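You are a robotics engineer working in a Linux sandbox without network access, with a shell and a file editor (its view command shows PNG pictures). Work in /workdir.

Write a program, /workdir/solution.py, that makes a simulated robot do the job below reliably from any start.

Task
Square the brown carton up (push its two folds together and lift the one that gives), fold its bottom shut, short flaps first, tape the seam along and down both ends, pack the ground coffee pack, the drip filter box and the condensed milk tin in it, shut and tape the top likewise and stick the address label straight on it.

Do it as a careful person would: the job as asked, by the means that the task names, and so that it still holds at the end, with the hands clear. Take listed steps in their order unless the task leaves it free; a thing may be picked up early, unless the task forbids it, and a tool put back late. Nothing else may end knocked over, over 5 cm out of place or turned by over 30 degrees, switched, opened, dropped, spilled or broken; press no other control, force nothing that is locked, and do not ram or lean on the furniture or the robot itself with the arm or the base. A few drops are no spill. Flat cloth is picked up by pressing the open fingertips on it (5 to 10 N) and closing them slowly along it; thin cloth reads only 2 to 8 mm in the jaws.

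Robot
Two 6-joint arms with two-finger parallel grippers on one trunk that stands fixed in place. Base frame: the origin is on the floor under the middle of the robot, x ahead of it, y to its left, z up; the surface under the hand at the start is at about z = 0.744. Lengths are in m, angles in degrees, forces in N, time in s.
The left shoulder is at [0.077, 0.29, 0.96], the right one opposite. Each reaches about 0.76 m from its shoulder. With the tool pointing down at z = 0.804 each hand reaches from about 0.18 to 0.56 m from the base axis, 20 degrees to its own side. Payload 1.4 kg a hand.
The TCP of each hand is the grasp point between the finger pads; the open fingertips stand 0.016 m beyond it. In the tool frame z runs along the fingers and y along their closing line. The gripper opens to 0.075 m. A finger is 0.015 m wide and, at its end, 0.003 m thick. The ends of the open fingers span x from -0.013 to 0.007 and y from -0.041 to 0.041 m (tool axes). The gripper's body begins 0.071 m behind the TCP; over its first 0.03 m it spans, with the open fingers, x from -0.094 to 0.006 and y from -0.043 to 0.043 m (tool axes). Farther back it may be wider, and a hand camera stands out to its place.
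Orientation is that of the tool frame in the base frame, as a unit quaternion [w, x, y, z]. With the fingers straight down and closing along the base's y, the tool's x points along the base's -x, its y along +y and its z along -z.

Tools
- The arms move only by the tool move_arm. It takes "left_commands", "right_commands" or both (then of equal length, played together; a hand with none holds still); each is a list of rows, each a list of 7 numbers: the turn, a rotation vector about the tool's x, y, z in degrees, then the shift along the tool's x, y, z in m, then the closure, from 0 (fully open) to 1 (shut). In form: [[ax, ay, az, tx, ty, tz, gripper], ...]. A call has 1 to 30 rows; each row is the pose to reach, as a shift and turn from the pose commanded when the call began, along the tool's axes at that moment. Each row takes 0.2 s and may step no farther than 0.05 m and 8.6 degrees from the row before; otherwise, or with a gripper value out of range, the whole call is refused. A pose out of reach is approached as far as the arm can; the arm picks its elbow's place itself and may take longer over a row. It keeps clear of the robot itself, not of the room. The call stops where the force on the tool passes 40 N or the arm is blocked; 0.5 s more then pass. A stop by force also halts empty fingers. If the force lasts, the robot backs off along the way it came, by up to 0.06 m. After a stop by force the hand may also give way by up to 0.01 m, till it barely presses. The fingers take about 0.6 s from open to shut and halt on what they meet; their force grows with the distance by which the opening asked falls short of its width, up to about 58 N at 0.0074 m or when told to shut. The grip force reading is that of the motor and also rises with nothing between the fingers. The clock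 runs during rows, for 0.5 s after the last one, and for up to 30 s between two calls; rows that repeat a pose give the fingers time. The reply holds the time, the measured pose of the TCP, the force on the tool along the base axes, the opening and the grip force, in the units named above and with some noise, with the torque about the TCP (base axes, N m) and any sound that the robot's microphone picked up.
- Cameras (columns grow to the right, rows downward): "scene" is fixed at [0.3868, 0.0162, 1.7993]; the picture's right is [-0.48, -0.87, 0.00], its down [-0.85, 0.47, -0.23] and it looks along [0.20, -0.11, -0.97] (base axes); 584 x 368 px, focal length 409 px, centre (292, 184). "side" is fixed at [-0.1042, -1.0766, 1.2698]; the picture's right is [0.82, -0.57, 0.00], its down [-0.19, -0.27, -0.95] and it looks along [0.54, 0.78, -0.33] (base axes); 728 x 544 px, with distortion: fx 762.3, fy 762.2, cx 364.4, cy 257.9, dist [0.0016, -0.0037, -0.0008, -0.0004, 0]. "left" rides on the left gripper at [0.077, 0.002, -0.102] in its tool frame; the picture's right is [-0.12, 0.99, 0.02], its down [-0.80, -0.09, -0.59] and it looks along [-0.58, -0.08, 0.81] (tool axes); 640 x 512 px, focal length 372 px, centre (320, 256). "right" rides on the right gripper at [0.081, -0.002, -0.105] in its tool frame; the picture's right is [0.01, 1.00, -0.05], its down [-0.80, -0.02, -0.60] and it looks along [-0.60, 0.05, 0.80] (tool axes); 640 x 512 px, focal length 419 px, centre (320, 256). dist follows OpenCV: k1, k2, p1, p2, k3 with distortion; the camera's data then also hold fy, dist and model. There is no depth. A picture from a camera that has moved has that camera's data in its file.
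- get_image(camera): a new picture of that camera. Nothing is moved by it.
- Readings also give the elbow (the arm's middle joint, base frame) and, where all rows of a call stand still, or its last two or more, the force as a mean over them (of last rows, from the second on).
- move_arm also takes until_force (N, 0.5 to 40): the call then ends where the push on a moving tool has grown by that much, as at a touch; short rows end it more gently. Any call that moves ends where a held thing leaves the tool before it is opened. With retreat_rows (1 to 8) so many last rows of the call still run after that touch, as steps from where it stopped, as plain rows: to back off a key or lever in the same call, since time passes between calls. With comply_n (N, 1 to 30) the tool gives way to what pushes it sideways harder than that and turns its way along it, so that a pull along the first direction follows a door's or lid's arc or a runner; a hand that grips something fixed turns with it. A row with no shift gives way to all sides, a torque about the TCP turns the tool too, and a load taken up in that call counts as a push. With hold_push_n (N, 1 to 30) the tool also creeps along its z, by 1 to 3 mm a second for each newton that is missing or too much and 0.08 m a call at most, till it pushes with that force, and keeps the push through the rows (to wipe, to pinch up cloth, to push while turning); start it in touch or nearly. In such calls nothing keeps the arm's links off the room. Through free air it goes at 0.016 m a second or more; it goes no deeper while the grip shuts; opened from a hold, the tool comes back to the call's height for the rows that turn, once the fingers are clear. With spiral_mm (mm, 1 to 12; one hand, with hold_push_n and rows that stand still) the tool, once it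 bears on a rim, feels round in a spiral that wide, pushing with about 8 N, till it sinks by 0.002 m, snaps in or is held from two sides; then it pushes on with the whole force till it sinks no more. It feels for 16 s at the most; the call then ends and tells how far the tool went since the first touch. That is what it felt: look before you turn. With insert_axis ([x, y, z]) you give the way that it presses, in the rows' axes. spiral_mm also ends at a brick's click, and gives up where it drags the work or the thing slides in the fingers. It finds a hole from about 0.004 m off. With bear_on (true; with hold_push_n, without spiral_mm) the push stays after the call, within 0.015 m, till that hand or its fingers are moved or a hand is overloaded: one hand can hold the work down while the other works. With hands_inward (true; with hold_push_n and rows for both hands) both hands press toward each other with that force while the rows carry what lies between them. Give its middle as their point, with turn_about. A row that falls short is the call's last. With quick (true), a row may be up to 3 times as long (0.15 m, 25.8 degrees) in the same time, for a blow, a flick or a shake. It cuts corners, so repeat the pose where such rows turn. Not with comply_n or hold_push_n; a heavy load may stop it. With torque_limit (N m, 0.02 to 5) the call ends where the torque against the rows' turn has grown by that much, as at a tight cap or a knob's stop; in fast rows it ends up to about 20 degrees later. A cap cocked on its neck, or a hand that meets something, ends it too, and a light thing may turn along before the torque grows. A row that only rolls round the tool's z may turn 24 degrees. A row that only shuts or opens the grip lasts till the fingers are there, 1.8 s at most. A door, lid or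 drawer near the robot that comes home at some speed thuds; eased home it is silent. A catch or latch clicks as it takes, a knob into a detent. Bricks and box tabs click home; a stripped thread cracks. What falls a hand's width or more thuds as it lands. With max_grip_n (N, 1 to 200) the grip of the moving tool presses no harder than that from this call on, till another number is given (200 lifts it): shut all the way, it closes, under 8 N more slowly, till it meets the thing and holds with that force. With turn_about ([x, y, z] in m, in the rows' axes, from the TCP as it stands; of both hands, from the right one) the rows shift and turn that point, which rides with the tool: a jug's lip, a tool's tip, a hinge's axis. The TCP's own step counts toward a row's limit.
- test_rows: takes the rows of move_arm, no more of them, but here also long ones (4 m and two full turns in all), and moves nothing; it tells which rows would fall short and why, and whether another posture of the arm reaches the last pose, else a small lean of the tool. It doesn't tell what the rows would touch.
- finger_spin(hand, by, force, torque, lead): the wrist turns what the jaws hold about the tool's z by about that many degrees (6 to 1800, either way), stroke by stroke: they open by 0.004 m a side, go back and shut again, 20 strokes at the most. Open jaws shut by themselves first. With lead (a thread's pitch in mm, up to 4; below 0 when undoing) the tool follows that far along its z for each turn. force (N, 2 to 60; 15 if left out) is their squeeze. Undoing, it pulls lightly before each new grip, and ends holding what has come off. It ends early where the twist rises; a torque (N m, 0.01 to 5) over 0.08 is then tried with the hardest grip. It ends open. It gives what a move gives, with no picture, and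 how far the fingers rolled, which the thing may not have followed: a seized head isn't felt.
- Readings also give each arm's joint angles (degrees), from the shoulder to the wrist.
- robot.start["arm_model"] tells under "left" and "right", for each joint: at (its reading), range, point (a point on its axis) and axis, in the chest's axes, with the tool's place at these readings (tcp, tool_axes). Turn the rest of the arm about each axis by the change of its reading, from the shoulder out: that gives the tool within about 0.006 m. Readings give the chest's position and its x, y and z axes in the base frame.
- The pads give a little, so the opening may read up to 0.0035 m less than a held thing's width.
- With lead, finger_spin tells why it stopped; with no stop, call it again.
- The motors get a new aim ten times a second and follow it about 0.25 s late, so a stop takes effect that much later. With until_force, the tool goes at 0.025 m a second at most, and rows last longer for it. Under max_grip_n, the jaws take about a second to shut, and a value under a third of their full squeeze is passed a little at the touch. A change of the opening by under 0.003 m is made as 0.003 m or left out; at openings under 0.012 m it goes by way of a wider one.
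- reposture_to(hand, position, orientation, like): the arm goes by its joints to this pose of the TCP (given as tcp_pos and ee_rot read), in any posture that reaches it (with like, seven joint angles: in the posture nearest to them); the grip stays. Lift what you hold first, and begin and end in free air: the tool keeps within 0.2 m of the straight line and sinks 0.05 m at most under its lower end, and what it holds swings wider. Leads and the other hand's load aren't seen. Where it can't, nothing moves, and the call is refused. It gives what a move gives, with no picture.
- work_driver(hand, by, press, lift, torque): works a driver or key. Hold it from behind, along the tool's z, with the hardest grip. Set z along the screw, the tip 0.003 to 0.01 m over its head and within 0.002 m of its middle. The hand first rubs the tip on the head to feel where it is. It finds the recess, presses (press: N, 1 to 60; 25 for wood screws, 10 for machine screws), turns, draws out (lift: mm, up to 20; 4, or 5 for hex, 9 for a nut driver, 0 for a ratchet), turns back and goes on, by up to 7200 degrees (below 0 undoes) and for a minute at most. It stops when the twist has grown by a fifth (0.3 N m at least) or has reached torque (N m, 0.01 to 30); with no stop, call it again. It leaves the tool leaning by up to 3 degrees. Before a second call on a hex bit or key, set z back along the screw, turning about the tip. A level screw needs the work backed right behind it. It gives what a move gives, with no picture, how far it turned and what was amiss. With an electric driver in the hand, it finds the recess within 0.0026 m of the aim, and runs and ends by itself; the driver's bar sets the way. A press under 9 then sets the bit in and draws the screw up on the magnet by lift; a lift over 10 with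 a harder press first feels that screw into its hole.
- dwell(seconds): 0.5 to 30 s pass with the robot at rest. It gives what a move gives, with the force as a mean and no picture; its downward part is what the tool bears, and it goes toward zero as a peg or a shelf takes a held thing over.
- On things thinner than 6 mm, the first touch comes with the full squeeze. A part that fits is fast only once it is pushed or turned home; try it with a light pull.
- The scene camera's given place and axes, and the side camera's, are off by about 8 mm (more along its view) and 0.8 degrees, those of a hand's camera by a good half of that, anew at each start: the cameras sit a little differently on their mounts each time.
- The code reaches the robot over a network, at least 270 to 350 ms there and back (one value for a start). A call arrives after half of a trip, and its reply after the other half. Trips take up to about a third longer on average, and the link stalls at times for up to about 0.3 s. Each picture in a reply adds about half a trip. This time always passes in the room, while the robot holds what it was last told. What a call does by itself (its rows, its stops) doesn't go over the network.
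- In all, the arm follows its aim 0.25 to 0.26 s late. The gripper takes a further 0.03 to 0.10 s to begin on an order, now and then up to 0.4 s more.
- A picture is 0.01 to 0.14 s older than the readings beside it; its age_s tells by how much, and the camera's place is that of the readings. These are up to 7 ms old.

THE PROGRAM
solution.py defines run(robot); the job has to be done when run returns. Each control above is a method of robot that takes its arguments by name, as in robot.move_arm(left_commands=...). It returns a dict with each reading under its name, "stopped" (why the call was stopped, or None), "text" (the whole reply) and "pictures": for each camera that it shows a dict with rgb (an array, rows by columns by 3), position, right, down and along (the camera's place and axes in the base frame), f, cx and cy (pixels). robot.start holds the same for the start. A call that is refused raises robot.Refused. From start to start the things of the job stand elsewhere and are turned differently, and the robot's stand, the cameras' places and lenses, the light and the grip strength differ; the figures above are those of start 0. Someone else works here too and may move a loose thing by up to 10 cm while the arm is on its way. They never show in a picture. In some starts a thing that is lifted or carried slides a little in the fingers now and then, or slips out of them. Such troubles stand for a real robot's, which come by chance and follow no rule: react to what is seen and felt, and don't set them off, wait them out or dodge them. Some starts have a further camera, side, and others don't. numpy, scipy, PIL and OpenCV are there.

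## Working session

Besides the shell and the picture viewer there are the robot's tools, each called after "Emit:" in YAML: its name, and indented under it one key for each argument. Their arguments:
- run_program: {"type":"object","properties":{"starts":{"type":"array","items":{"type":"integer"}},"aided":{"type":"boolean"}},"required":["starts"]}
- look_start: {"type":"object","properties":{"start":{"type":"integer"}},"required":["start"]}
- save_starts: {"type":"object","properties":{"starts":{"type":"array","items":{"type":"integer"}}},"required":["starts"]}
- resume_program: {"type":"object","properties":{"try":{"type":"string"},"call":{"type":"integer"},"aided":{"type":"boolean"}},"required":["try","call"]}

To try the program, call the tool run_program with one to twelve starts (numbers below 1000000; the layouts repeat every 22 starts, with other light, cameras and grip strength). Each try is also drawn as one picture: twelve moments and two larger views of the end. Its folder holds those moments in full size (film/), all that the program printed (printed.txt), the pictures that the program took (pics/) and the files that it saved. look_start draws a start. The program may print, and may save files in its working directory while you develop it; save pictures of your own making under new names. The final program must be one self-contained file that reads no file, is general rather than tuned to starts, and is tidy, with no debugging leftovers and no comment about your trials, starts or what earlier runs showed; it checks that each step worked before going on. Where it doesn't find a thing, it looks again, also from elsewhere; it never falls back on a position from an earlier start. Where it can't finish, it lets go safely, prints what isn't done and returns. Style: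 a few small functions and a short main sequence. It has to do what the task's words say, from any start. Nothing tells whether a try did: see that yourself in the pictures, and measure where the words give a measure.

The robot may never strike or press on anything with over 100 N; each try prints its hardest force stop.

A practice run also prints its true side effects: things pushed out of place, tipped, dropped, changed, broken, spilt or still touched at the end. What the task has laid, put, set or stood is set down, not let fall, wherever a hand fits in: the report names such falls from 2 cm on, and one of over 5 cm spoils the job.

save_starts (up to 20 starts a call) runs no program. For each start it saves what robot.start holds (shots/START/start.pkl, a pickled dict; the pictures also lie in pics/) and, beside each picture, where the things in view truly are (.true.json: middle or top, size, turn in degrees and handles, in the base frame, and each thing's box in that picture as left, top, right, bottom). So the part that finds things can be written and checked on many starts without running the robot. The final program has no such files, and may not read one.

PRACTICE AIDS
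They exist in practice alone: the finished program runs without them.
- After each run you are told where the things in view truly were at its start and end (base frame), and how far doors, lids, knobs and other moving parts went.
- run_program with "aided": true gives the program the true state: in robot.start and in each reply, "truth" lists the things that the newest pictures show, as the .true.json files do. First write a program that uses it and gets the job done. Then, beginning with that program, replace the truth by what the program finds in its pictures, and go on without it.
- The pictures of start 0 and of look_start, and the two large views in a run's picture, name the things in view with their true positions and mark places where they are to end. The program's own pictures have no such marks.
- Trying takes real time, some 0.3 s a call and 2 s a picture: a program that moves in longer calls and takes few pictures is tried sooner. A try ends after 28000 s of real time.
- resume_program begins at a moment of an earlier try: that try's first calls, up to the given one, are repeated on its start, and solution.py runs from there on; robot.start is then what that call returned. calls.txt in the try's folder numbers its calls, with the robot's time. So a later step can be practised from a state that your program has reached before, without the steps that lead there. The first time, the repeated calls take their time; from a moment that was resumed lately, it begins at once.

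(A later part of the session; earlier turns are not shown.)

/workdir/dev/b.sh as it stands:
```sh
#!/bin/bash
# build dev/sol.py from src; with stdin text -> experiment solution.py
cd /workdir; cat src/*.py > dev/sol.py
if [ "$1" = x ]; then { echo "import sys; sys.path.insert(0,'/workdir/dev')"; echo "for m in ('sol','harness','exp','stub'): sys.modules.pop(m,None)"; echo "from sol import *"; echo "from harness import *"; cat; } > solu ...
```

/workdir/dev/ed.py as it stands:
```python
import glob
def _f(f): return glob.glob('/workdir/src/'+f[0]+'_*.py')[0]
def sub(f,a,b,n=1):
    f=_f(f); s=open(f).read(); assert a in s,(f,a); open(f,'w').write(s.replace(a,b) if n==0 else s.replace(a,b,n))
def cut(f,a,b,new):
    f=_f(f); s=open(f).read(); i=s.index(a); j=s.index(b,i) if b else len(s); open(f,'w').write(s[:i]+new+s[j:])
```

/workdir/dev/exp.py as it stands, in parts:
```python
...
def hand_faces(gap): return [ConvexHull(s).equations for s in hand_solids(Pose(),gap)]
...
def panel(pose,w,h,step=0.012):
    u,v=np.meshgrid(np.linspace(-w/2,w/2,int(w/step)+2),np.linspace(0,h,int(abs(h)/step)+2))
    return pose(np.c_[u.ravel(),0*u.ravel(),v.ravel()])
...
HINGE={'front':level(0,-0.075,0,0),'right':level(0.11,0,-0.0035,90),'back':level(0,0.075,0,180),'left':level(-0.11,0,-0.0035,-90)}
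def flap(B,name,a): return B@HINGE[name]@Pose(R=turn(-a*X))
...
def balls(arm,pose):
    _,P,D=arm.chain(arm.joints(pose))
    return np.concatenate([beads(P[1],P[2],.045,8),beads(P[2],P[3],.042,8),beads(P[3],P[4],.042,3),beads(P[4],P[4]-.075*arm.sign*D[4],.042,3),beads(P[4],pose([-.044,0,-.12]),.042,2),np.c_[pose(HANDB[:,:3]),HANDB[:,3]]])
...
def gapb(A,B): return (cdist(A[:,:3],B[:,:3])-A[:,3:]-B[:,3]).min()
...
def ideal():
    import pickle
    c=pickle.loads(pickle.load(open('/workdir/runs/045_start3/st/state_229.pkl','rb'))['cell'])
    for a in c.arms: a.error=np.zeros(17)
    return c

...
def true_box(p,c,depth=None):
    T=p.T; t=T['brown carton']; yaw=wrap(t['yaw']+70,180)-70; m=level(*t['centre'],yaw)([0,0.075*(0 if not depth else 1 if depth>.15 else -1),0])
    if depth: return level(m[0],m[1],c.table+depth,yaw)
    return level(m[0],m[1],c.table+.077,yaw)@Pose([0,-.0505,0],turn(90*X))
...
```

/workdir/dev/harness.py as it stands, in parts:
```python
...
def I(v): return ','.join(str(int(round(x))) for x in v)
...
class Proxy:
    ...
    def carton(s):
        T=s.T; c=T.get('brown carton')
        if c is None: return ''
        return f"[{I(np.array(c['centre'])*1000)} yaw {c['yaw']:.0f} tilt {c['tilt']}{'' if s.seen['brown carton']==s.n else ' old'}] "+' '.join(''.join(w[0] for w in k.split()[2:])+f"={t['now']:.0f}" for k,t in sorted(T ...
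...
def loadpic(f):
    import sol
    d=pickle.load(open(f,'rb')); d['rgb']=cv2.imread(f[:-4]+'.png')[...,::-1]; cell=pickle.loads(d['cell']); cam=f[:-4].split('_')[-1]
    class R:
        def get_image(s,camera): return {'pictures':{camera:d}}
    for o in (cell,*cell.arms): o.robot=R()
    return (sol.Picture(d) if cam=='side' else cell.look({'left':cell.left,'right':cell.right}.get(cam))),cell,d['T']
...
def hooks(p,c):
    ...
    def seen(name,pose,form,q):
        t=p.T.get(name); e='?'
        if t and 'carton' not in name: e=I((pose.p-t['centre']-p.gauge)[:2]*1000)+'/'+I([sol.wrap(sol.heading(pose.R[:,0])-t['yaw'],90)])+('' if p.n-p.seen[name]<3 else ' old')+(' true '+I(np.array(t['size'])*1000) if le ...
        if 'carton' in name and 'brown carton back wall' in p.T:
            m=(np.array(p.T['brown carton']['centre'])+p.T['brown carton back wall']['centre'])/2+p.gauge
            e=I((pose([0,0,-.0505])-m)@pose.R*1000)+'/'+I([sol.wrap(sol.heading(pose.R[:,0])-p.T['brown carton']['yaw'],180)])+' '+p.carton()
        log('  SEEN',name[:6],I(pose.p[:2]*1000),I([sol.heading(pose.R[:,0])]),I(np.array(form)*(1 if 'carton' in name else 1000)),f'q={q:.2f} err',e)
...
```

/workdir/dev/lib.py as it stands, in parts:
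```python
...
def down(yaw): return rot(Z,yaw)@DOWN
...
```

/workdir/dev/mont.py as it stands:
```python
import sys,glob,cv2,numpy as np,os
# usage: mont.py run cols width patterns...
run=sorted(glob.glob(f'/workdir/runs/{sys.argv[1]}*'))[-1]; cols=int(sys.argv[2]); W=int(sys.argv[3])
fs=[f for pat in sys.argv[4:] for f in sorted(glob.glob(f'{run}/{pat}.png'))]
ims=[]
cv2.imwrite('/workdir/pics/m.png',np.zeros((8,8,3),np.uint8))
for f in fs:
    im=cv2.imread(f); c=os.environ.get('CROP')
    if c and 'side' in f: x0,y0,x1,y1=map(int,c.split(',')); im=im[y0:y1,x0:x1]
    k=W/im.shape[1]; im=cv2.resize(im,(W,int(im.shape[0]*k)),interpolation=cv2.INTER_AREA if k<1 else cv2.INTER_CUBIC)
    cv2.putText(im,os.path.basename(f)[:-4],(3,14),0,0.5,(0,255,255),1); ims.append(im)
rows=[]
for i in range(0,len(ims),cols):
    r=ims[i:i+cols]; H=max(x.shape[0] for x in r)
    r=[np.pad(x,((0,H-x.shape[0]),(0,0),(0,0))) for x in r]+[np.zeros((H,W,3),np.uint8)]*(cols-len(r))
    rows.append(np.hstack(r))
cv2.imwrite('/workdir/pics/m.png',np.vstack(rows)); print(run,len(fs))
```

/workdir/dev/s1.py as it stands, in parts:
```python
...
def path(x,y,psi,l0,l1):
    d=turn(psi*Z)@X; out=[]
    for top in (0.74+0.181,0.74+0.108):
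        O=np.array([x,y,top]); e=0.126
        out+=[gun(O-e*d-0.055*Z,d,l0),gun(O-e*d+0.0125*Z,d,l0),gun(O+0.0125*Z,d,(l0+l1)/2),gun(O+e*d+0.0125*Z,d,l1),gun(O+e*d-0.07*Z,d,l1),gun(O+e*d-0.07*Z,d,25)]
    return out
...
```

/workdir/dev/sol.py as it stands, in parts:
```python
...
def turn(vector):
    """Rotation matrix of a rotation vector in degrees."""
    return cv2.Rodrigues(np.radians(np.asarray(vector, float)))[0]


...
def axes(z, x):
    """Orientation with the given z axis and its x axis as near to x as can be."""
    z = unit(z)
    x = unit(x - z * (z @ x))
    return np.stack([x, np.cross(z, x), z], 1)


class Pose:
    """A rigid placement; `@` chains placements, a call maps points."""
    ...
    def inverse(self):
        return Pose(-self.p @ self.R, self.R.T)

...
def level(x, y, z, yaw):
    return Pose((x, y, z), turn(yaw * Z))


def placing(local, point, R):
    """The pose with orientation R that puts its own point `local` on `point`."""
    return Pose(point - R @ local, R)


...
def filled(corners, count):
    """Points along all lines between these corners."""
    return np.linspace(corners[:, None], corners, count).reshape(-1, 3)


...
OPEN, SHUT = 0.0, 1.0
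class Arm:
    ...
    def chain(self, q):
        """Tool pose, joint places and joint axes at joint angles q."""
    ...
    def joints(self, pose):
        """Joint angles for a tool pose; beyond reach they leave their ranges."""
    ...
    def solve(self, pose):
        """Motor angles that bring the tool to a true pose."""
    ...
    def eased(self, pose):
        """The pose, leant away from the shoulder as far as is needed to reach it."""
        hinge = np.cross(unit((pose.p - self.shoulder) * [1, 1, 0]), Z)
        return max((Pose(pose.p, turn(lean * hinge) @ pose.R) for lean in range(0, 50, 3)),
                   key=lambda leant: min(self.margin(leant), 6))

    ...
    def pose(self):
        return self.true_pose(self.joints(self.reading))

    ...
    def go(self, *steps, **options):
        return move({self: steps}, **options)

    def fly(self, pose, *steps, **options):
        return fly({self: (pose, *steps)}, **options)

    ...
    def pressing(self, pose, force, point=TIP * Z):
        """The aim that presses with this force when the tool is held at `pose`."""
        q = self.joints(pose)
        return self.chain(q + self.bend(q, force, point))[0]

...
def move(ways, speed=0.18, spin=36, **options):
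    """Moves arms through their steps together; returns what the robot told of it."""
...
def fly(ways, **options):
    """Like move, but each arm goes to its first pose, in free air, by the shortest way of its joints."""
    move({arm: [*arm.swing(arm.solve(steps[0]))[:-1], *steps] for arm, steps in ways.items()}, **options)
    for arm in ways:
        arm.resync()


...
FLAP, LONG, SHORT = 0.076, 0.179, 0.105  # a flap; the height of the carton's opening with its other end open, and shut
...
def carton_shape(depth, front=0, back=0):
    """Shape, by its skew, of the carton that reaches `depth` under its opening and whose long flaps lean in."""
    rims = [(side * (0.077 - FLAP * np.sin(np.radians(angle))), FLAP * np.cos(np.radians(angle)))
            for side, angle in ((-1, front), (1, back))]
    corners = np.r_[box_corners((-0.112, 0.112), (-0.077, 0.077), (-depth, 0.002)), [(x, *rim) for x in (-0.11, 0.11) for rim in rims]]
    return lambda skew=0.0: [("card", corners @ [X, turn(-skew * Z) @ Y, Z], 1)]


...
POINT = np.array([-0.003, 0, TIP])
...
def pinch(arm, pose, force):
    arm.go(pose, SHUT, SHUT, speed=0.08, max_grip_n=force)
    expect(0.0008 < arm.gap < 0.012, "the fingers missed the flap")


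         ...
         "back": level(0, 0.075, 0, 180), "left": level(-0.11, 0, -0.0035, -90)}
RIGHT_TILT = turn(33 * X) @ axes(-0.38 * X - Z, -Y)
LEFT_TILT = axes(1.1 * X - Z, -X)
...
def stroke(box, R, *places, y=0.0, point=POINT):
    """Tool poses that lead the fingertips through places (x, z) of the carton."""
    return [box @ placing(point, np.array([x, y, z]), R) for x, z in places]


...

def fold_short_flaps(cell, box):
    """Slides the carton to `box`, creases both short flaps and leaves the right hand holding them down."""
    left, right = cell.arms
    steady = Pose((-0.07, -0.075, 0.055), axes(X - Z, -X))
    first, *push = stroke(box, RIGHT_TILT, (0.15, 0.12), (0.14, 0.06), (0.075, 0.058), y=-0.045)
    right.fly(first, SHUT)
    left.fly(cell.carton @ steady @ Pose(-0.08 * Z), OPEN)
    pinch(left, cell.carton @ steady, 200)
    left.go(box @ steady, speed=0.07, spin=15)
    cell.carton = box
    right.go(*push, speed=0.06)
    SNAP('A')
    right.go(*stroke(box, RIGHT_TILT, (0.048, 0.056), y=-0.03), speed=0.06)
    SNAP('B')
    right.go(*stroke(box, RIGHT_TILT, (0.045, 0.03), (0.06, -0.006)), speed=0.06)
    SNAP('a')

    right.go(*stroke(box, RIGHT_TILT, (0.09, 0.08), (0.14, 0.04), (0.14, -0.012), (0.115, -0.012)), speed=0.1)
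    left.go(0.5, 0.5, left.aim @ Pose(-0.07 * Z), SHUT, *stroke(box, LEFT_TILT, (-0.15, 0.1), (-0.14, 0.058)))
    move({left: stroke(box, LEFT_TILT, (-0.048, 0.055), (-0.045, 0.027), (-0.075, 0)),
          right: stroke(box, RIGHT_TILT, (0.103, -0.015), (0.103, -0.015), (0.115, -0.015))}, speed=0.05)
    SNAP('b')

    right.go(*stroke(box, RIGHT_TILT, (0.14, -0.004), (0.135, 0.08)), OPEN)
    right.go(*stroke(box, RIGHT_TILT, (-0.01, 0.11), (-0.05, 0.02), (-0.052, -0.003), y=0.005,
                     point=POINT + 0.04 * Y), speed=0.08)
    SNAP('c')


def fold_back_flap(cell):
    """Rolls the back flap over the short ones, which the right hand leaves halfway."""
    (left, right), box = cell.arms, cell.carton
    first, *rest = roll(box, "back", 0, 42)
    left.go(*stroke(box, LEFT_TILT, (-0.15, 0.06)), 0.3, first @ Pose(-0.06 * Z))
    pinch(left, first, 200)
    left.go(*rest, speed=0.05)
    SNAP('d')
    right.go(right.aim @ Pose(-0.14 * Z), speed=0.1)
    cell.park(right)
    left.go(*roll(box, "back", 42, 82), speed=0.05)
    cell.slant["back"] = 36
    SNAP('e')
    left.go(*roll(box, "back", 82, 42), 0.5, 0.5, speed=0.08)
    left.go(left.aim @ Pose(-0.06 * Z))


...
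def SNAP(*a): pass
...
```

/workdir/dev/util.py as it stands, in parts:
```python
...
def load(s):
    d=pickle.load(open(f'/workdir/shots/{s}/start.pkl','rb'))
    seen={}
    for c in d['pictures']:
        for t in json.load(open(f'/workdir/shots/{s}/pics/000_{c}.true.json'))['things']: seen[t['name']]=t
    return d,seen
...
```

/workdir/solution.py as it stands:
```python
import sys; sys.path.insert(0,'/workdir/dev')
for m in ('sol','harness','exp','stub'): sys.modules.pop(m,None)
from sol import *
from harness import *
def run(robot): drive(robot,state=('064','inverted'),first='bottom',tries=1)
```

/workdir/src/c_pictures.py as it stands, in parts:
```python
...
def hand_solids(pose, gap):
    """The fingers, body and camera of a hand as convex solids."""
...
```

```bash
cd /workdir
python3 - <<'E'
import sys; sys.path.insert(0,'dev')
from ed import *
sub('j','RIGHT_TILT = turn(33 * X) @ axes(-0.38 * X - Z, -Y)','RIGHT_TILT = turn(25 * X) @ axes(-0.32 * X - Z, -Y)')
cut('j','def fold_short_flaps','def fold_back_flap','''def crease(arm, box, tilt):
    """Pushes a short flap in: first near the front wall, where the push hardly skews the carton, then right down."""
    for y, way in ((-0.038, [(0.145, 0.056), (0.047, 0.054), (0.11, 0.09)]),
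                   (-0.005, [(0.125, 0.052), (0.064, 0.048), (0.052, 0.022), (0.074, 0)])):
        arm.go(*stroke(box, tilt, *np.multiply(way, (arm.sign, 1)), y=y), speed=0.07)
        SNAP('A')


def fold_short_flaps(cell, box):
    """Slides the carton to `box`, creases both short flaps and leaves the right hand holding them down."""
    left, right = cell.arms
    steady = Pose((-0.07, -0.075, 0.055), axes(X - Z, -X))
    right.fly(*stroke(box, RIGHT_TILT, (0.15, 0.11), y=-0.038), SHUT)
    left.fly(cell.carton @ steady @ Pose(-0.08 * Z), OPEN)
    pinch(left, cell.carton @ steady, 200)
    left.go(box @ steady, speed=0.07, spin=15)
    cell.carton = box
    crease(right, box, RIGHT_TILT)

    steady = box @ Pose((0.025, -0.075, 0.057), axes(-Z, -X))
    right.go(*stroke(box, RIGHT_TILT, (0.09, 0.11)))
    left.go(0.5, 0.5, left.aim @ Pose(-0.07 * Z), SHUT, *stroke(box, LEFT_TILT, (-0.15, 0.1), y=-0.038))
    right.go(0.3, right.eased(steady + 0.05 * Z))
    pinch(right, steady, 200)
    crease(left, box, LEFT_TILT)

    right.go(OPEN, OPEN, right.eased(steady + 0.055 * Z))
    above, *down = stroke(box, RIGHT_TILT, (-0.02, 0.11), (-0.046, 0.02), (-0.048, 0), y=-0.006, point=POINT + 0.04 * Y)
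    right.go(above)
    right.go(*down, speed=0.08)
    SNAP('c')


''')
sub('g','''    return lambda skew=0.0: [("card", corners @ [X, turn(-skew * Z) @ Y, Z], 1)]''','''    return lambda skew=0.0: [("card", (corners + 0.075 * Y) @ [X, turn(-skew * Z) @ Y, Z] - 0.075 * Y, 1)]''')
E
python3 - <<'E'
s=open('/workdir/dev/harness.py').read()
s=s.replace("e=I((pose([0,0,-.0505])-m)@pose.R*1000)","e=I((pose([.075*np.sin(np.radians(form[0])),0,-.0505])-m)@pose.R*1000)")
open('/workdir/dev/harness.py','w').write(s)
E
dev/b.sh
```

```text
(no output)
```

Emit:
resume_program:
  try: "064_start42"
  call: 153
  aided: true

```text
start 42: the program ran to its end; ended at 349 s after 34 calls; force stops 0; side effects: none; picture: runs/066_start42/film.png
truly, at the start (base frame, m): brown carton middle [0.425, -0.043, 0.747], turned -68.0 degrees; ground coffee pack middle [0.29, 0.207, 0.765], turned 89.0 degrees; brown carton inside top [0.384, -0.059, 0.823], turned -68.0 degrees; drip filter box middle [0.411, 0.2, 0.779], turned 178.0 degrees; condensed milk tin middle [0.397, 0.399, 0.775], turned -83.0 degrees; address label middle [0.594, 0.256, 0.82], turned -80.0 degrees; brown carton left bottom flap middle [0.334, -0.042, 0.753], turned to 0.0 degrees (shut 90.0, open 0.0); brown carton front bottom flap middle [0.343, -0.076, 0.747], turned to 0.0 degrees (shut 90.0, open 0.0); brown carton left wall middle [0.412, -0.01, 0.753], turned to 2.0 degrees (shut 90.0, open 0.0); brown carton back bottom flap middle [0.398, -0.215, 0.756], turned to 0.0 degrees (shut 90.0, open 0.0); brown carton right bottom flap middle [0.415, -0.246, 0.749], turned to -0.0 degrees (shut 90.0, open 0.0); label feeder middle [0.62, 0.26, 0.782], turned -80.0 degrees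; brown carton back wall middle [0.481, -0.182, 0.756], turned to 178.0 degrees (shut 90.0, open 0.0); brown carton left top flap middle [0.491, 0.021, 0.753], turned to 0.0 degrees (shut 90.0, open 0.0); brown carton front top flap middle [0.508, -0.01, 0.747], turned to 0.0 degrees (shut 90.0, open 0.0); brown carton right wall middle [0.494, -0.215, 0.749], turned to 2.0 degrees (shut 90.0, open 0.0)
truly, at the end (base frame, m): brown carton middle [0.466, -0.3, 0.871], turned -47.0 degrees; ground coffee pack middle [0.29, 0.207, 0.765], turned 89.0 degrees; brown carton inside top [0.522, -0.248, 0.916], turned -47.0 degrees; drip filter box middle [0.411, 0.2, 0.779], turned 178.0 degrees; condensed milk tin middle [0.397, 0.399, 0.775], turned -83.0 degrees; address label middle [0.594, 0.256, 0.82], turned -80.0 degrees; brown carton left bottom flap middle [0.467, -0.189, 0.939], turned to 56.3 degrees (shut 90.0, open 0.0); brown carton left wall middle [0.445, -0.166, 0.871], turned to 90.3 degrees (shut 90.0, open 0.0); brown carton back bottom flap middle [0.575, -0.197, 0.96], turned to 4.1 degrees (shut 90.0, open 0.0); brown carton front bottom flap middle [0.465, -0.301, 0.96], turned to -1.2 degrees (shut 90.0, open 0.0); brown carton back wall middle [0.577, -0.195, 0.871], turned to 89.7 degrees (shut 90.0, open 0.0); brown carton left top flap middle [0.445, -0.166, 0.787], turned to 0.0 degrees (shut 90.0, open 0.0); brown carton right bottom flap middle [0.579, -0.309, 0.945], turned to 45.9 degrees (shut 90.0, open 0.0); brown carton back top flap middle [0.577, -0.195, 0.783], turned to 1.1 degrees (shut 90.0, open 0.0); brown carton front top flap middle [0.466, -0.3, 0.783], turned to 1.2 degrees (shut 90.0, open 0.0); brown carton right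 wall middle [0.598, -0.329, 0.871], turned to 90.3 degrees (shut 90.0, open 0.0)
truly, parts that move: brown carton left bottom flap turns from 90 (shut) to 0 (open) degrees: 0 at the start, 0 to 88.4 on the way, 56.3 at the end; brown carton front bottom flap turns from 90 (shut) to 0 (open) degrees: 0 at the start, -3.4 to 0.3 on the way, -1.2 at the end; brown carton left wall turns from 90 (shut) to 0 (open) degrees: 2 at the start, 2 to 92.5 on the way, 90.3 at the end; brown carton back bottom flap turns from 90 (shut) to 0 (open) degrees: 0 at the start, -3 to 17.8 on the way, 4.1 at the end; brown carton right bottom flap turns from 90 (shut) to 0 (open) degrees: -0 at the start, -0 to 81.1 on the way, 45.9 at the end; brown carton back wall turns from 90 (shut) to 0 (open) degrees: 178 at the start, 87.4 to 178 on the way, 89.7 at the end; brown carton left top flap turns from 90 (shut) to 0 (open) degrees: 0 at the start, 0 to 0 on the way, 0 at the end; brown carton front top flap turns from 90 (shut) to 0 (open) degrees: 0 at the start, -3.1 to 1.4 on the way, 1.2 at the end
FAILED stopped in row 1 (left hand): the held thing left the tool; the commanded pose is now the measured one
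```

```bash
cd /workdir; cut -c1-170 runs/066*/log.txt | grep -v repos | head -120
```

```text
#154 l 230,132,1114 d=0,0,-1/0 F=-1,0,-2 g=75 | r 245,-237,1087 d=0,-1,0/0 F=1,2,2 g=75
  SEEN carton 434,-176 -72 9 q=0.90 err 3,3,3/0 [361,-204,871 yaw -72 tilt 90] ftf=1 lw=81
#158 r 443,-351,1043 d=0,1,-1/0 F=-2,0,-3 g=0
#159 l 322,-78,1033 d=-1,1,0/0 F=-3,5,-3 g=75
#160 l 342,-133,978 d=1,0,1/1 F=0,1,0 g=3
#161 l 347,-145,978 d=0,2,1/1 F=-4,5,0 g=3
#162 r 432,-314,1024 d=1,0,0/1 F=-4,1,-3 g=0
   A [374,-214,871 yaw -71 tilt 90] lw=87 rbf=16
#164 r 450,-259,940 d=-1,10,6/3 F=0,2,8 g=0
   A [374,-214,871 yaw -70 tilt 90] lw=87 rbf=81
#166 r 466,-281,1046 d=5,2,1/2 F=-5,2,-2 g=0
#167 l 351,-45,1028 d=-2,1,-2/1 F=3,-3,1 g=0
#168 r 376,-238,1028 d=0,-1,-1/1 F=4,0,2 g=52
#169 r 378,-238,977 d=2,-1,-2/1 F=-2,-1,2 g=3
#170 l 365,-85,1019 d=0,-1,-2/0 F=3,-3,2 g=0
   A [374,-220,871 yaw -73 tilt 90] bbf=-3 fbf=-1 lbf=14 lw=83 rbf=41
#172 l 418,-123,957 d=10,-15,27/7 F=-2,3,14 g=0
   A [380,-221,871 yaw -73 tilt 90] bbf=-2 btf=5 fbf=-3 ftf=-3 lbf=52 lw=85 rbf=41
#174 r 377,-237,1035 d=1,0,1/0 F=0,1,-2 g=75
#175 r 437,-215,1033 d=0,0,0/1 F=-5,0,-2 g=75
#176 r 426,-180,931 d=-3,8,8/3 F=-2,0,15 g=74
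   c [380,-222,871 yaw -74 tilt 90] bbf=-2 btf=4 fbf=-2 ftf=-3 lbf=76 lw=87 rbf=68
#178 l 461,-17,991 d=-3,3,-7/2 F=0,0,2 g=52
#179 l 488,-72,979 d=7,3,0/2 F=-1,2,1 g=3
#180 l 457,-79,978 d=12,7,14/8 F=3,7,8 g=9
   d [377,-241,871 yaw -71 tilt 88] bbf=16 fbf=-1 lbf=88 lw=92 rbf=71
#182 r 392,-246,1044 d=4,0,0/1 F=0,1,-2 g=75
#183 r 210,-349,1113 d=0,0,0/0 F=0,0,3 g=75
#184 l 424,-95,968 d=-3,-4,38/10 F=0,1,1 g=0
   e [466,-300,871 yaw -47 tilt 90] bbf=4 btf=1 fbf=-1 ftf=1 lbf=56 rbf=46
#186 l 427,-92,935 d=-15,-7,-32/41 F=0,0,2 g=0 stopped in row 1 (left hand): the held thing left the tool; the commanded pose is now the measured one
  NOTE STOPPED shut_and_tape stopped in row 1 (left hand): the held thing left the tool; the commanded pose is now the measured one
#187 l 402,-55,1065 d=2,1,10/2 F=0,0,-2 g=75
FAILED stopped in row 1 (left hand): the held thing left the tool; the commanded pose is now the measured one
MARK end 187
```

```bash
cd /workdir/dev; cat > tr.py <<'E'
# tr.py run pat : fingertips in the true carton frame
from exp import *
from p1 import *
from exp import flap
def fc(pose,gap,box,each=False,**ang):
    P=np.concatenate([panel(flap(box,k,a),0.216 if k in('front','back') else 0.138,0.076,0.003) for k,a in ang.items()])
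    local=pose.inverse()(P); d=[round(1000*(local@f[:,:3].T+f[:,3]).max(1).min()) for f in hand_faces(round(gap,3))]
    return d if each else min(d)
if __name__=='__main__':
  run=glob.glob(f'/workdir/runs/{sys.argv[1]}*')[0]; g=pickle.load(open(run+'/st/state_end.pkl','rb'))['gauge']; print('gauge',I(g*1000))
  for f in sorted(glob.glob(f'{run}/{sys.argv[2]}_s*.pkl')):
    pic,c,T=loadpic(f); t=T['brown carton']; up=t['centre'][2]<.84; e='top' if up else 'bottom'
    box=true_box(p=type('P',(),dict(T=T)),c=c,depth=SHORT if up else LONG)+g*[1,1,0]
    A={k:T.get(f'brown carton {k if not up else dict(front="back",back="front").get(k,k)} {e} flap',{}).get('now',0) for k in HINGE}
    print(f[-14:-4],'box off',I(c.carton.inverse()(box.p)*1000),I(A.values()))
    for a in c.arms:
        if np.linalg.norm(a.pose.p-box.p)<.16: print('   ',a.side[0],*[I(box.inverse()(a.pose(POINT+s*(a.gap/2+.002)*Y))*1000) for s in ((1,-1) if a.gap>.02 else (0,))],{k[0]:(min(d),int(np.argmin(d))) for k in A for d in [fc(a.pose,a.gap,box,1,**{k:A[k]})] if min(d)<12})
E
python3 tr.py 066 '*_[Acd]'; cd ..; CROP=130,40,620,450 python3 dev/mont.py 066 3 500 '173_A_side' '*_c_side' '*_d_side'
```

```text
gauge -3,6,-2
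163_A_side box off -6,4,0 -1,16,-1,0
    l -53,-77,47 {'f': (0, 0)}
165_A_side box off -7,4,0 -1,81,-1,0
    l -53,-76,47 {'f': (1, 0)}
    r 70,-9,6 {'r': (-1, 1)}
171_A_side box off 2,2,0 -1,41,-3,14
    r 33,-74,40 {'f': (-1, 1), 'r': (6, 0)}
173_A_side box off 5,7,0 -3,41,-2,52
    l -61,-8,29 {'l': (-2, 0)}
    r 33,-76,40 {'f': (0, 1), 'r': (6, 0)}
177_c_side box off 7,7,0 -2,68,-2,76
    l -75,-14,9 {'l': (-2, 1)}
    r -63,-14,9 10,-3,-16 {'f': (11, 4), 'r': (-8, 1), 'l': (-2, 0)}
181_d_side box off 21,-2,0 -1,71,16,88
    l -104,57,56 {'b': (-2, 0)}
    r -72,-8,1 2,-2,-22 {'f': (8, 4), 'r': (-3, 1), 'b': (11, 2), 'l': (0, 0)}
/workdir/runs/066_start42 3
```

View /workdir/pics/m.png

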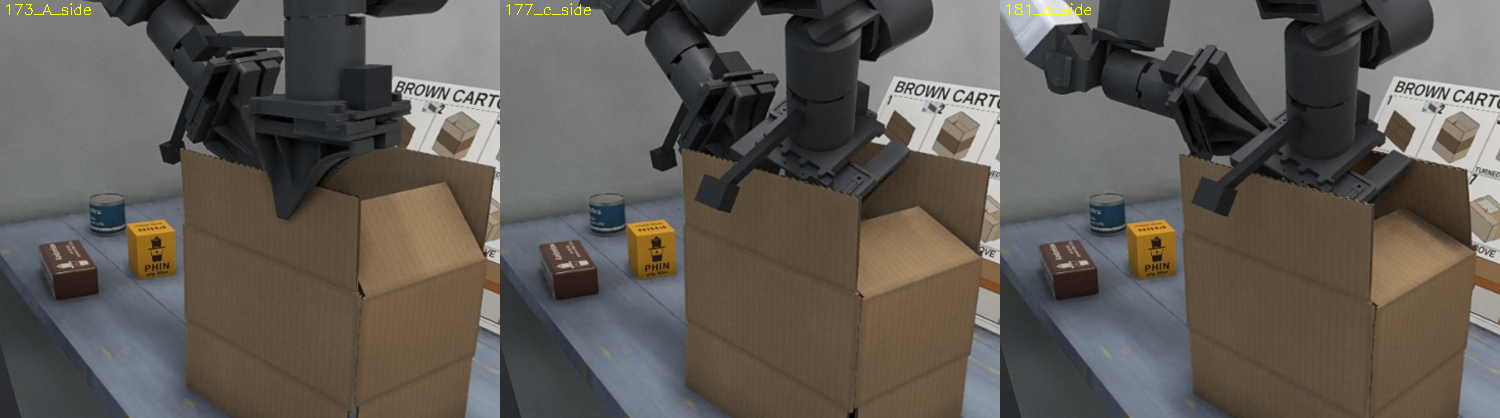

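```bash
cd /workdir; python3 - <<'E'
import sys; sys.path.insert(0,'dev')
from ed import *
sub('j','RIGHT_TILT = turn(25 * X) @ axes(-0.32 * X - Z, -Y)','RIGHT_TILT = turn(24 * X) @ axes(-0.4 * X - Z, -Y)')
sub('j','''    crease(left, box, LEFT_TILT)

    right.go(OPEN, OPEN, right.eased(steady + 0.055 * Z))
    above, *down = stroke(box, RIGHT_TILT, (-0.02, 0.11), (-0.046, 0.02), (-0.048, 0), y=-0.006, point=POINT + 0.04 * Y)
''','''    crease(left, box, LEFT_TILT)
    right.go(steady + 0.012 * box.R[:, 0], speed=0.03)  # takes out the skew that wedges the flaps
    SNAP('b')
    cell.carton += (right.pose(POINT) - steady(POINT)) * [1, 1, 0]

    right.go(OPEN, OPEN, right.eased(right.aim + 0.055 * Z))
    above, *down = stroke(cell.carton, RIGHT_TILT, (-0.02, 0.11), (-0.047, 0.02), (-0.048, 0), y=-0.008, point=POINT + 0.04 * Y)
''')
sub('j','(-0.038, [(0.145','(-0.04, [(0.145')
E
dev/b.sh
```

```text
(no output)
```

Emit:
resume_program:
  try: "064_start42"
  call: 153
  aided: true

```text
start 42: the program ran to its end; ended at 362 s after 39 calls; force stops 0; side effects: none; picture: runs/067_start42/film.png
truly, at the start (base frame, m): brown carton middle [0.425, -0.043, 0.747], turned -68.0 degrees; ground coffee pack middle [0.29, 0.207, 0.765], turned 89.0 degrees; brown carton inside top [0.384, -0.059, 0.823], turned -68.0 degrees; drip filter box middle [0.411, 0.2, 0.779], turned 178.0 degrees; condensed milk tin middle [0.397, 0.399, 0.775], turned -83.0 degrees; address label middle [0.594, 0.256, 0.82], turned -80.0 degrees; brown carton left bottom flap middle [0.334, -0.042, 0.753], turned to 0.0 degrees (shut 90.0, open 0.0); brown carton front bottom flap middle [0.343, -0.076, 0.747], turned to 0.0 degrees (shut 90.0, open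 0.0); brown carton left wall middle [0.412, -0.01, 0.753], turned to 2.0 degrees (shut 90.0, open 0.0); brown carton back bottom flap middle [0.398, -0.215, 0.756], turned to 0.0 degrees (shut 90.0, open 0.0); brown carton right bottom flap middle [0.415, -0.246, 0.749], turned to -0.0 degrees (shut 90.0, open 0.0); label feeder middle [0.62, 0.26, 0.782], turned -80.0 degrees; brown carton back wall middle [0.481, -0.182, 0.756], turned to 178.0 degrees (shut 90.0, open 0.0); brown carton left top flap middle [0.491, 0.021, 0.753], turned to 0.0 degrees (shut 90.0, open 0.0); brown carton front top flap middle [0.508, -0.01, 0.747], turned to 0.0 degrees (shut 90.0, open 0.0); brown carton right wall middle [0.494, -0.215, 0.749], turned to 2.0 degrees (shut 90.0, open 0.0)
truly, at the end (base frame, m): brown carton middle [0.429, -0.302, 0.871], turned -44.0 degrees; ground coffee pack middle [0.29, 0.207, 0.765], turned 89.0 degrees; brown carton inside top [0.483, -0.247, 0.916], turned -44.0 degrees; drip filter box middle [0.411, 0.2, 0.779], turned 178.0 degrees; condensed milk tin middle [0.397, 0.399, 0.775], turned -83.0 degrees; address label middle [0.594, 0.256, 0.82], turned -80.0 degrees; brown carton left bottom flap middle [0.418, -0.185, 0.951], turned to 30.0 degrees (shut 90.0, open 0.0); brown carton left wall middle [0.405, -0.171, 0.871], turned to 87.5 degrees (shut 90.0, open 0.0); brown carton front bottom flap middle [0.429, -0.303, 0.96], turned to -1.0 degrees (shut 90.0, open 0.0); brown carton back bottom flap middle [0.541, -0.197, 0.96], turned to 1.1 degrees (shut 90.0, open 0.0); brown carton back wall middle [0.541, -0.197, 0.871], turned to 92.5 degrees (shut 90.0, open 0.0); brown carton right bottom flap middle [0.545, -0.306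, 0.943], turned to 50.0 degrees (shut 90.0, open 0.0); brown carton left top flap middle [0.405, -0.171, 0.787], turned to -1.2 degrees (shut 90.0, open 0.0); brown carton front top flap middle [0.43, -0.302, 0.783], turned to 1.4 degrees (shut 90.0, open 0.0); brown carton back top flap middle [0.541, -0.197, 0.783], turned to 1.1 degrees (shut 90.0, open 0.0); brown carton right wall middle [0.565, -0.328, 0.871], turned to 87.5 degrees (shut 90.0, open 0.0)
truly, parts that move: brown carton left bottom flap turns from 90 (shut) to 0 (open) degrees: 0 at the start, 0 to 54.4 on the way, 30 at the end; brown carton front bottom flap turns from 90 (shut) to 0 (open) degrees: 0 at the start, -2.5 to 0.3 on the way, -1 at the end; brown carton left wall turns from 90 (shut) to 0 (open) degrees: 2 at the start, 2 to 92.3 on the way, 87.5 at the end; brown carton back bottom flap turns from 90 (shut) to 0 (open) degrees: 0 at the start, -2.8 to 4.4 on the way, 1.1 at the end; brown carton right bottom flap turns from 90 (shut) to 0 (open) degrees: -0 at the start, -0 to 86.1 on the way, 50 at the end; brown carton back wall turns from 90 (shut) to 0 (open) degrees: 178 at the start, 87.7 to 178 on the way, 92.5 at the end; brown carton left top flap turns from 90 (shut) to 0 (open) degrees: 0 at the start, -4.2 to 0 on the way, -1.2 at the end; brown carton front top flap turns from 90 (shut) to 0 (open) degrees: 0 at the start, -2.2 to 13.8 on the way, 1.4 at the end
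FAILED the fingers missed the flap
```

```bash
cd /workdir; cut -c1-170 runs/067*/log.txt | grep -v repos | sed -n '14,100p'; cd dev;  python3 tr.py 067 '*_[bcd]'
```

```text
#169 r 378,-238,977 d=2,-1,-2/1 F=-4,-1,1 g=3
#170 l 363,-85,1019 d=-1,-1,-2/0 F=3,-4,2 g=0
   A [374,-220,871 yaw -73 tilt 90] bbf=-3 lbf=14 lw=83 rbf=41
#172 l 419,-123,959 d=11,-15,28/7 F=-1,4,14 g=0
   A [380,-222,871 yaw -74 tilt 90] bbf=-2 btf=5 fbf=-2 ftf=-2 lbf=51 lw=85 rbf=41
#174 r 385,-255,977 d=5,-7,-2/2 F=-5,2,-3 g=3
   b [379,-231,871 yaw -72 tilt 90] bbf=-2 btf=2 fbf=-1 lbf=54 lw=86 rbf=41
#176 r 380,-249,1034 d=0,0,0/0 F=0,0,-1 g=75
#177 r 446,-233,1031 d=1,0,0/1 F=-4,0,-3 g=75
#178 r 434,-203,923 d=-3,4,3/2 F=-2,1,4 g=74
   c [387,-246,871 yaw -71 tilt 90] bbf=-2 btf=1 fbf=-1 ftf=-1 lbf=40 lw=88 rbf=85
#180 l 471,-38,996 d=-1,1,-1/1 F=1,0,2 g=52
#181 l 491,-93,980 d=2,0,1/1 F=2,0,2 g=3
#182 l 454,-112,990 d=1,-8,26/9 F=0,6,14 g=13
   d [380,-270,869 yaw -64 tilt 83] bbf=4 btf=1 fbf=-1 ftf=6 lbf=30 lw=88 rbf=86
#184 r 406,-273,1039 d=4,0,-1/1 F=-3,2,-2 g=75
#185 r 209,-349,1113 d=-1,1,0/0 F=0,1,2 g=75
#186 l 431,-115,991 d=-4,-6,61/17 F=-6,4,19 g=26
   e [395,-283,865 yaw -53 tilt 79] bbf=4 btf=1 fbf=-1 ftf=14 lbf=31 ltf=-4 lw=88 rbf=85
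#188 l 453,-106,967 d=-1,-1,3/1 F=-3,2,-1 g=37
#189 l 423,-55,976 d=-1,0,-3/1 F=3,-4,-1 g=37
#190 l 329,-87,999 d=-1,-2,1/1 F=1,-1,-2 g=52
#191 l 348,-140,980 d=1,0,1/1 F=0,0,1 g=0
  NOTE STOPPED shut_and_tape the fingers missed the flap
#192 l 336,-101,1119 d=2,-2,6/2 F=1,-1,-2 g=75
FAILED the fingers missed the flap
MARK end 192
gauge -3,6,-2
175_b_side box off 13,3,0 -1,41,-2,54
    l -69,-4,25 {'l': (-2, 0)}
    r 35,-76,39 {'f': (1, 0), 'r': (4, 0)}
179_c_side box off 8,4,0 -1,85,-2,40
    l -89,-4,19 {'l': (-2, 0)}
    r -60,-11,4 12,-2,-25 {'f': (4, 4), 'r': (-7, 1), 'l': (2, 0)}
183_d_side box off 20,-11,0 -1,86,4,30
    l -86,61,68 {'b': (-5, 0), 'l': (8, 1)}
    r -67,8,-1 7,8,-29 {'f': (1, 4), 'r': (-2, 1), 'b': (11, 2), 'l': (1, 0)}
```

```bash
cd /workdir/dev; cat > s21.py <<'E'
from tr import *
for f in sorted(glob.glob('/workdir/runs/067*/*_[Abc]_side.pkl'))[1:]:
    pic,c,T=loadpic(f)
    for a in c.arms:
        dq=a.joints(a.reading)-a.joints(a.command); pose,P,D=a.chain(a.joints(a.reading))
        J=np.r_[np.cross(D,pose(POINT)-P).T,D.T]; w=np.linalg.solve(J.T,np.radians(dq)*STIFFNESS)
        print(f[-14:-9],a.side[0],dq.round(1),'F',(w[:3]@c.carton.R).round(1),'M',(w[3:]@c.carton.R).round(2),'read',(a.force@c.carton.R).round(1),a.joints(a.reading).round())
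    L,R=c.arms
    print('   hands',[round(1000*min((L.pose.inverse()(filled(s,12))@f[:,:3].T+f[:,3]).max(1).min() for f in hand_faces(round(L.gap,3)))) for s in hand_solids(R.pose,R.gap)])
E
python3 s21.py; cd ..; CROP=200,60,560,330 python3 dev/mont.py 067 2 750 '175_b_side' '*_c_side'
```

```text
165_A l [-0.1 -0.5  0.5 -0.7 -0.1  0.2] F [-18.5  -6.1  -6.8] M [ 1.2  -5.22  0.91] read [-5.5 -2.  -0.5] [54. 30. 76. 32. 78. -7.]
165_A r [ 0.3 -0.6  0.   1.9 -2.3  2.1] F [-6.2 -6.8  2.8] M [ 1.36 -0.65 -1.09] read [-3.6 -1.4  5.6] [ -6.  24.  87.  58.  56. -24.]
   hands [104, 110, 98, 107, 145, 140]
171_A l [ 0.2  0.3 -0.1 -0.6  0.7  0.6] F [7.1 1.6 1. ] M [-0.26  1.48 -0.07] read [4.6 1.8 1.5] [ 47.  19.  82.  35.  71. -13.]
171_A r [-0.1 -0.1 -0.2 -0.1  0.8 -0.1] F [1.3 1.7 2.1] M [-0.48 -0.02  0.09] read [ 1.5 -2.2  0.8] [ 2. 14. 89. 77. 90. 75.]
   hands [116, 116, 128, 105, 63, 36]
173_A l [ 0.1 -1.1 -0.6 -4.7 -0.3  0.8] F [-6.4 -4.8  3.4] M [ 0.84 -2.16  1.  ] read [-4.2  0.4 13.8] [ 44.  31.  83.  15.  69. -15.]
173_A r [-0.3 -0.1 -0.2 -0.9  1.3  0.7] F [2.2 0.8 1.1] M [-0.08 -0.01 -0.08] read [ 5.4 -3.4  2.4] [ 2. 14. 89. 76. 91. 76.]
   hands [75, 75, 75, 81, 21, -1]
175_b l [ 0.1 -0.8 -0.2 -4.5 -0.7  0.5] F [-8.6 -6.1 -0.1] M [ 1.07 -3.22  1.15] read [-0.2 -0.9  6.4] [ 44.  31.  83.  16.  68. -15.]
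175_b r [-0.1 -0.2  0.3 -0.9  1.2  1.2] F [-2.7 -8.6 -5.5] M [ 2.39 -0.87 -0.54] read [-3.4 -4.  -3. ] [-0. 15. 88. 77. 91. 73.]
   hands [88, 88, 82, 88, 32, 7]
179_c l [ 0.  -0.5 -0.4 -3.3  0.1 -0.3] F [-1.3 -1.3  1.5] M [ 0.44 -0.98  0.37] read [-1.8  0.3  5.1] [ 44.  32.  83.  17.  69. -16.]
179_c r [-0.1 -0.7  0.3  0.5 -2.1  0.9] F [ -4.2 -14.3  -0.4] M [ 3.48 -0.22 -1.75] read [-1.5 -1.5  3.5] [  3.  20.  97.  46.  60. -13.]
   hands [21, 94, 61, 76, 110, 109]
/workdir/runs/067_start42 2
```

View /workdir/pics/m.png

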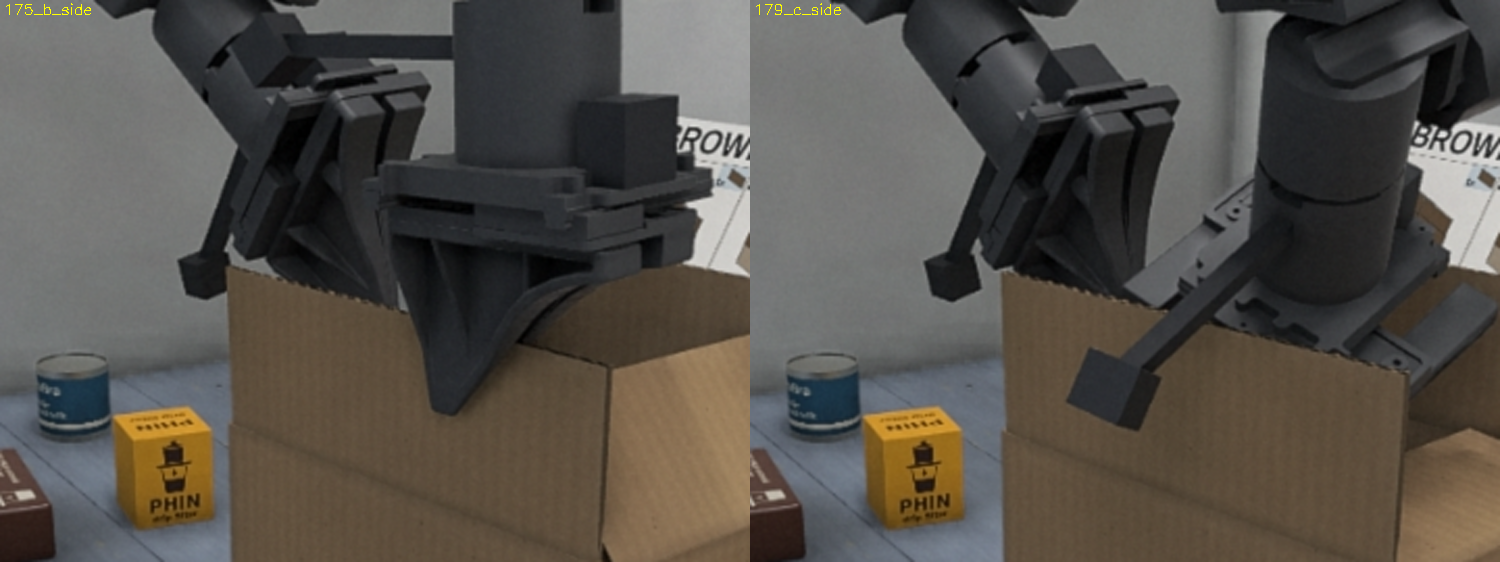

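```bash
cd /workdir/dev; cat > s22.py <<'E'
from tr import *
c=ideal(); L,R=c.arms
def hh(pl,gl,pr,gr): return min(round(1000*min((pl.inverse()(filled(s,12))@f[:,:3].T+f[:,3]).max(1).min() for f in hand_faces(gl))) for s in hand_solids(pr,gr))
B=[level(.44,-.19,.744+.179,-72),level(.45,-.27,.744+.105,-72)]; box=B[0]
LP=[placing(POINT,flap(box,'left',a)((-y,-.003,.058-a/4400)),box.R@LEFT_TILT) for y,e in ((-.04,36),(-.005,88)) for a in np.linspace(0,e,7)]
for w in (1,-1):
  for x in (.025,.04,.05):
    for t in (0,.12):
        S=Pose((x,-.075,.055),axes(-t*X-Z,w*X)); rp=box@S
        print(w,x,t,[round(mg(R,b@S)) for b in B],min(hh(p,0,rp,0) for p in LP),min(round(1000*gapb(balls(R,rp),balls(L,p))) for p in LP),fc(rp,.05,box,right=41))
print([round(mg(R,placing(POINT,flap(b,'right',a)((y,-.003,.058-a/4400)),box.R@RIGHT_TILT))) for b in B for y in (-.04,-.005) for a in (-25,0,40,88)])
E
python3 s22.py
```

```text
1 0.025 0 [12, 15] 4 17 28
1 0.025 0.12 [11, 11] 11 27 28
1 0.04 0 [12, 12] 15 31 13
1 0.04 0.12 [10, 8] 22 41 13
1 0.05 0 [12, 10] 22 41 3
1 0.05 0.12 [10, 7] 28 51 3
-1 0.025 0 [12, 27] 4 12 9
-1 0.025 0.12 [11, 24] 14 28 7
-1 0.04 0 [11, 27] 11 24 -3
-1 0.04 0.12 [10, 23] 24 40 -4
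-1 0.05 0 [11, 26] 18 33 -4
-1 0.05 0.12 [10, 22] 31 49 -4
[14, 17, 26, 34, 12, 16, 24, 33, 18, 22, 31, 40, 16, 21, 30, 38]
```

```bash
cd /workdir; python3 - <<'E'
import sys; sys.path.insert(0,'dev')
from ed import *
cut('j','def crease','def fold_back_flap','''def crease(cell, arm, tilt, holder):
    """Pushes a short flap in: first near the held wall, where the push hardly skews the carton, then right down."""
    box, hold = cell.carton, holder.aim

    def tip(angle, y, off=0.003, force=0):
        face = box @ flap(arm.side, angle)
        return arm.pressing(placing(POINT, face((arm.sign * y, -off, 0.06 - angle / 4400)), box.R @ tilt), force * face.R[:, 1])

    def push(y, angles):
        move({arm: [tip(angles[0], y, 0.025), *[tip(angle, y, force=6) for angle in angles]],
              holder: [hold, *[holder.pressing(hold, 4 * np.cos(np.radians(angle)) * arm.sign * box.R[:, 0]) for angle in angles]]},
             speed=0.06)
        SNAP('A')

    push(-0.04, (0, 12, 24, 36))
    move({arm: [tip(10, -0.04, 0.02)], holder: [hold]}, speed=0.09)
    push(-0.005, range(10, 86, 15))
    cell.carton += (holder.pose(POINT) - hold(POINT)) * [1, 1, 0]


def fold_short_flaps(cell, box):
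    """Slides the carton to `box`, creases both short flaps and leaves the right hand holding them down."""
    left, right = cell.arms
    steady = Pose((-0.07, -0.075, 0.055), axes(X - Z, -X))
    right.fly(*stroke(box, RIGHT_TILT, (0.145, 0.11), y=-0.04), SHUT)
    left.fly(cell.carton @ steady @ Pose(-0.08 * Z), OPEN)
    pinch(left, cell.carton @ steady, 200)
    left.go(box @ steady, speed=0.07, spin=15)
    cell.carton = box
    crease(cell, right, RIGHT_TILT, left)

    steady = cell.carton @ Pose((0.03, -0.075, 0.055), axes(-0.12 * X - Z, -X))
    right.go(*stroke(box, RIGHT_TILT, (0.09, 0.11)))
    left.go(0.5, 0.5, left.aim @ Pose(-0.07 * Z), SHUT, *stroke(box, LEFT_TILT, (-0.15, 0.1), y=-0.04))
    right.go(0.3, right.eased(steady + 0.05 * Z))
    pinch(right, steady, 200)
    crease(cell, left, LEFT_TILT, right)

    right.go(OPEN, OPEN, right.eased(steady + 0.055 * Z))
    above, *down = stroke(cell.carton, RIGHT_TILT, (-0.02, 0.11), (-0.047, 0.02), (-0.048, 0), y=-0.008, point=POINT + 0.04 * Y)
    right.go(above)
    right.go(*down, speed=0.08)
    SNAP('c')


''')
E
dev/b.sh
```

```text
(no output)
```

Emit:
resume_program:
  try: "064_start42"
  call: 153
  aided: true

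```text
start 42: the program ran to its end; ended at 474 s after 84 calls; force stops 0; side effects: none; picture: runs/068_start42/film.png
truly, at the start (base frame, m): brown carton middle [0.425, -0.043, 0.747], turned -68.0 degrees; ground coffee pack middle [0.29, 0.207, 0.765], turned 89.0 degrees; brown carton inside top [0.384, -0.059, 0.823], turned -68.0 degrees; drip filter box middle [0.411, 0.2, 0.779], turned 178.0 degrees; condensed milk tin middle [0.397, 0.399, 0.775], turned -83.0 degrees; address label middle [0.594, 0.256, 0.82], turned -80.0 degrees; brown carton left bottom flap middle [0.334, -0.042, 0.753], turned to 0.0 degrees (shut 90.0, open 0.0); brown carton front bottom flap middle [0.343, -0.076, 0.747], turned to 0.0 degrees (shut 90.0, open 0.0); brown carton left wall middle [0.412, -0.01, 0.753], turned to 2.0 degrees (shut 90.0, open 0.0); brown carton back bottom flap middle [0.398, -0.215, 0.756], turned to 0.0 degrees (shut 90.0, open 0.0); brown carton right bottom flap middle [0.415, -0.246, 0.749], turned to -0.0 degrees (shut 90.0, open 0.0); label feeder middle [0.62, 0.26, 0.782], turned -80.0 degrees; brown carton back wall middle [0.481, -0.182, 0.756], turned to 178.0 degrees (shut 90.0, open 0.0); brown carton left top flap middle [0.491, 0.021, 0.753], turned to 0.0 degrees (shut 90.0, open 0.0); brown carton front top flap middle [0.508, -0.01, 0.747], turned to 0.0 degrees (shut 90.0, open 0.0); brown carton right wall middle [0.494, -0.215, 0.749], turned to 2.0 degrees (shut 90.0, open 0.0)
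truly, at the end (base frame, m): brown carton middle [0.345, -0.241, 0.871], turned -47.0 degrees; ground coffee pack middle [0.29, 0.207, 0.765], turned 89.0 degrees; brown carton inside top [0.401, -0.189, 0.916], turned -47.0 degrees; drip filter box middle [0.411, 0.2, 0.779], turned 178.0 degrees; condensed milk tin middle [0.397, 0.399, 0.775], turned -83.0 degrees; address label middle [0.594, 0.256, 0.82], turned -80.0 degrees; brown carton back bottom flap middle [0.434, -0.167, 0.922], turned to 90.3 degrees (shut 90.0, open 0.0); brown carton back wall middle [0.462, -0.141, 0.871], turned to 92.6 degrees (shut 90.0, open 0.0); brown carton left bottom flap middle [0.352, -0.138, 0.918], turned to 90.0 degrees (shut 90.0, open 0.0); brown carton front bottom flap middle [0.373, -0.215, 0.922], turned to 90.3 degrees (shut 90.0, open 0.0); brown carton left wall middle [0.327, -0.109, 0.871], turned to 87.4 degrees (shut 90.0, open 0.0); brown carton right bottom flap middle [0.455, -0.244, 0.918], turned to 90.0 degrees (shut 90.0, open 0.0); brown carton back top flap middle [0.463, -0.141, 0.783], turned to -1.2 degrees (shut 90.0, open 0.0); brown carton right wall middle [0.48, -0.273, 0.871], turned to 87.4 degrees (shut 90.0, open 0.0); brown carton left top flap middle [0.327, -0.109, 0.787], turned to -0.0 degrees (shut 90.0, open 0.0); brown carton right top flap middle [0.48, -0.273, 0.787], turned to 0.0 degrees (shut 90.0, open 0.0)
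truly, parts that move: brown carton left bottom flap turns from 90 (shut) to 0 (open) degrees: 0 at the start, 0 to 93.4 on the way, 90 at the end; brown carton front bottom flap turns from 90 (shut) to 0 (open) degrees: 0 at the start, -1 to 90.3 on the way, 90.3 at the end; brown carton left wall turns from 90 (shut) to 0 (open) degrees: 2 at the start, 2 to 89.8 on the way, 87.4 at the end; brown carton back bottom flap turns from 90 (shut) to 0 (open) degrees: 0 at the start, -2.7 to 90.3 on the way, 90.3 at the end; brown carton right bottom flap turns from 90 (shut) to 0 (open) degrees: -0 at the start, -0 to 90 on the way, 90 at the end; brown carton back wall turns from 90 (shut) to 0 (open) degrees: 178 at the start, 90.2 to 178 on the way, 92.6 at the end; brown carton left top flap turns from 90 (shut) to 0 (open) degrees: 0 at the start, 0 to 0 on the way, -0 at the end; brown carton front top flap turns from 90 (shut) to 0 (open) degrees: 0 at the start, -2.9 to 5.5 on the way, 1.4 at the end
FAILED a pose was out of reach
```

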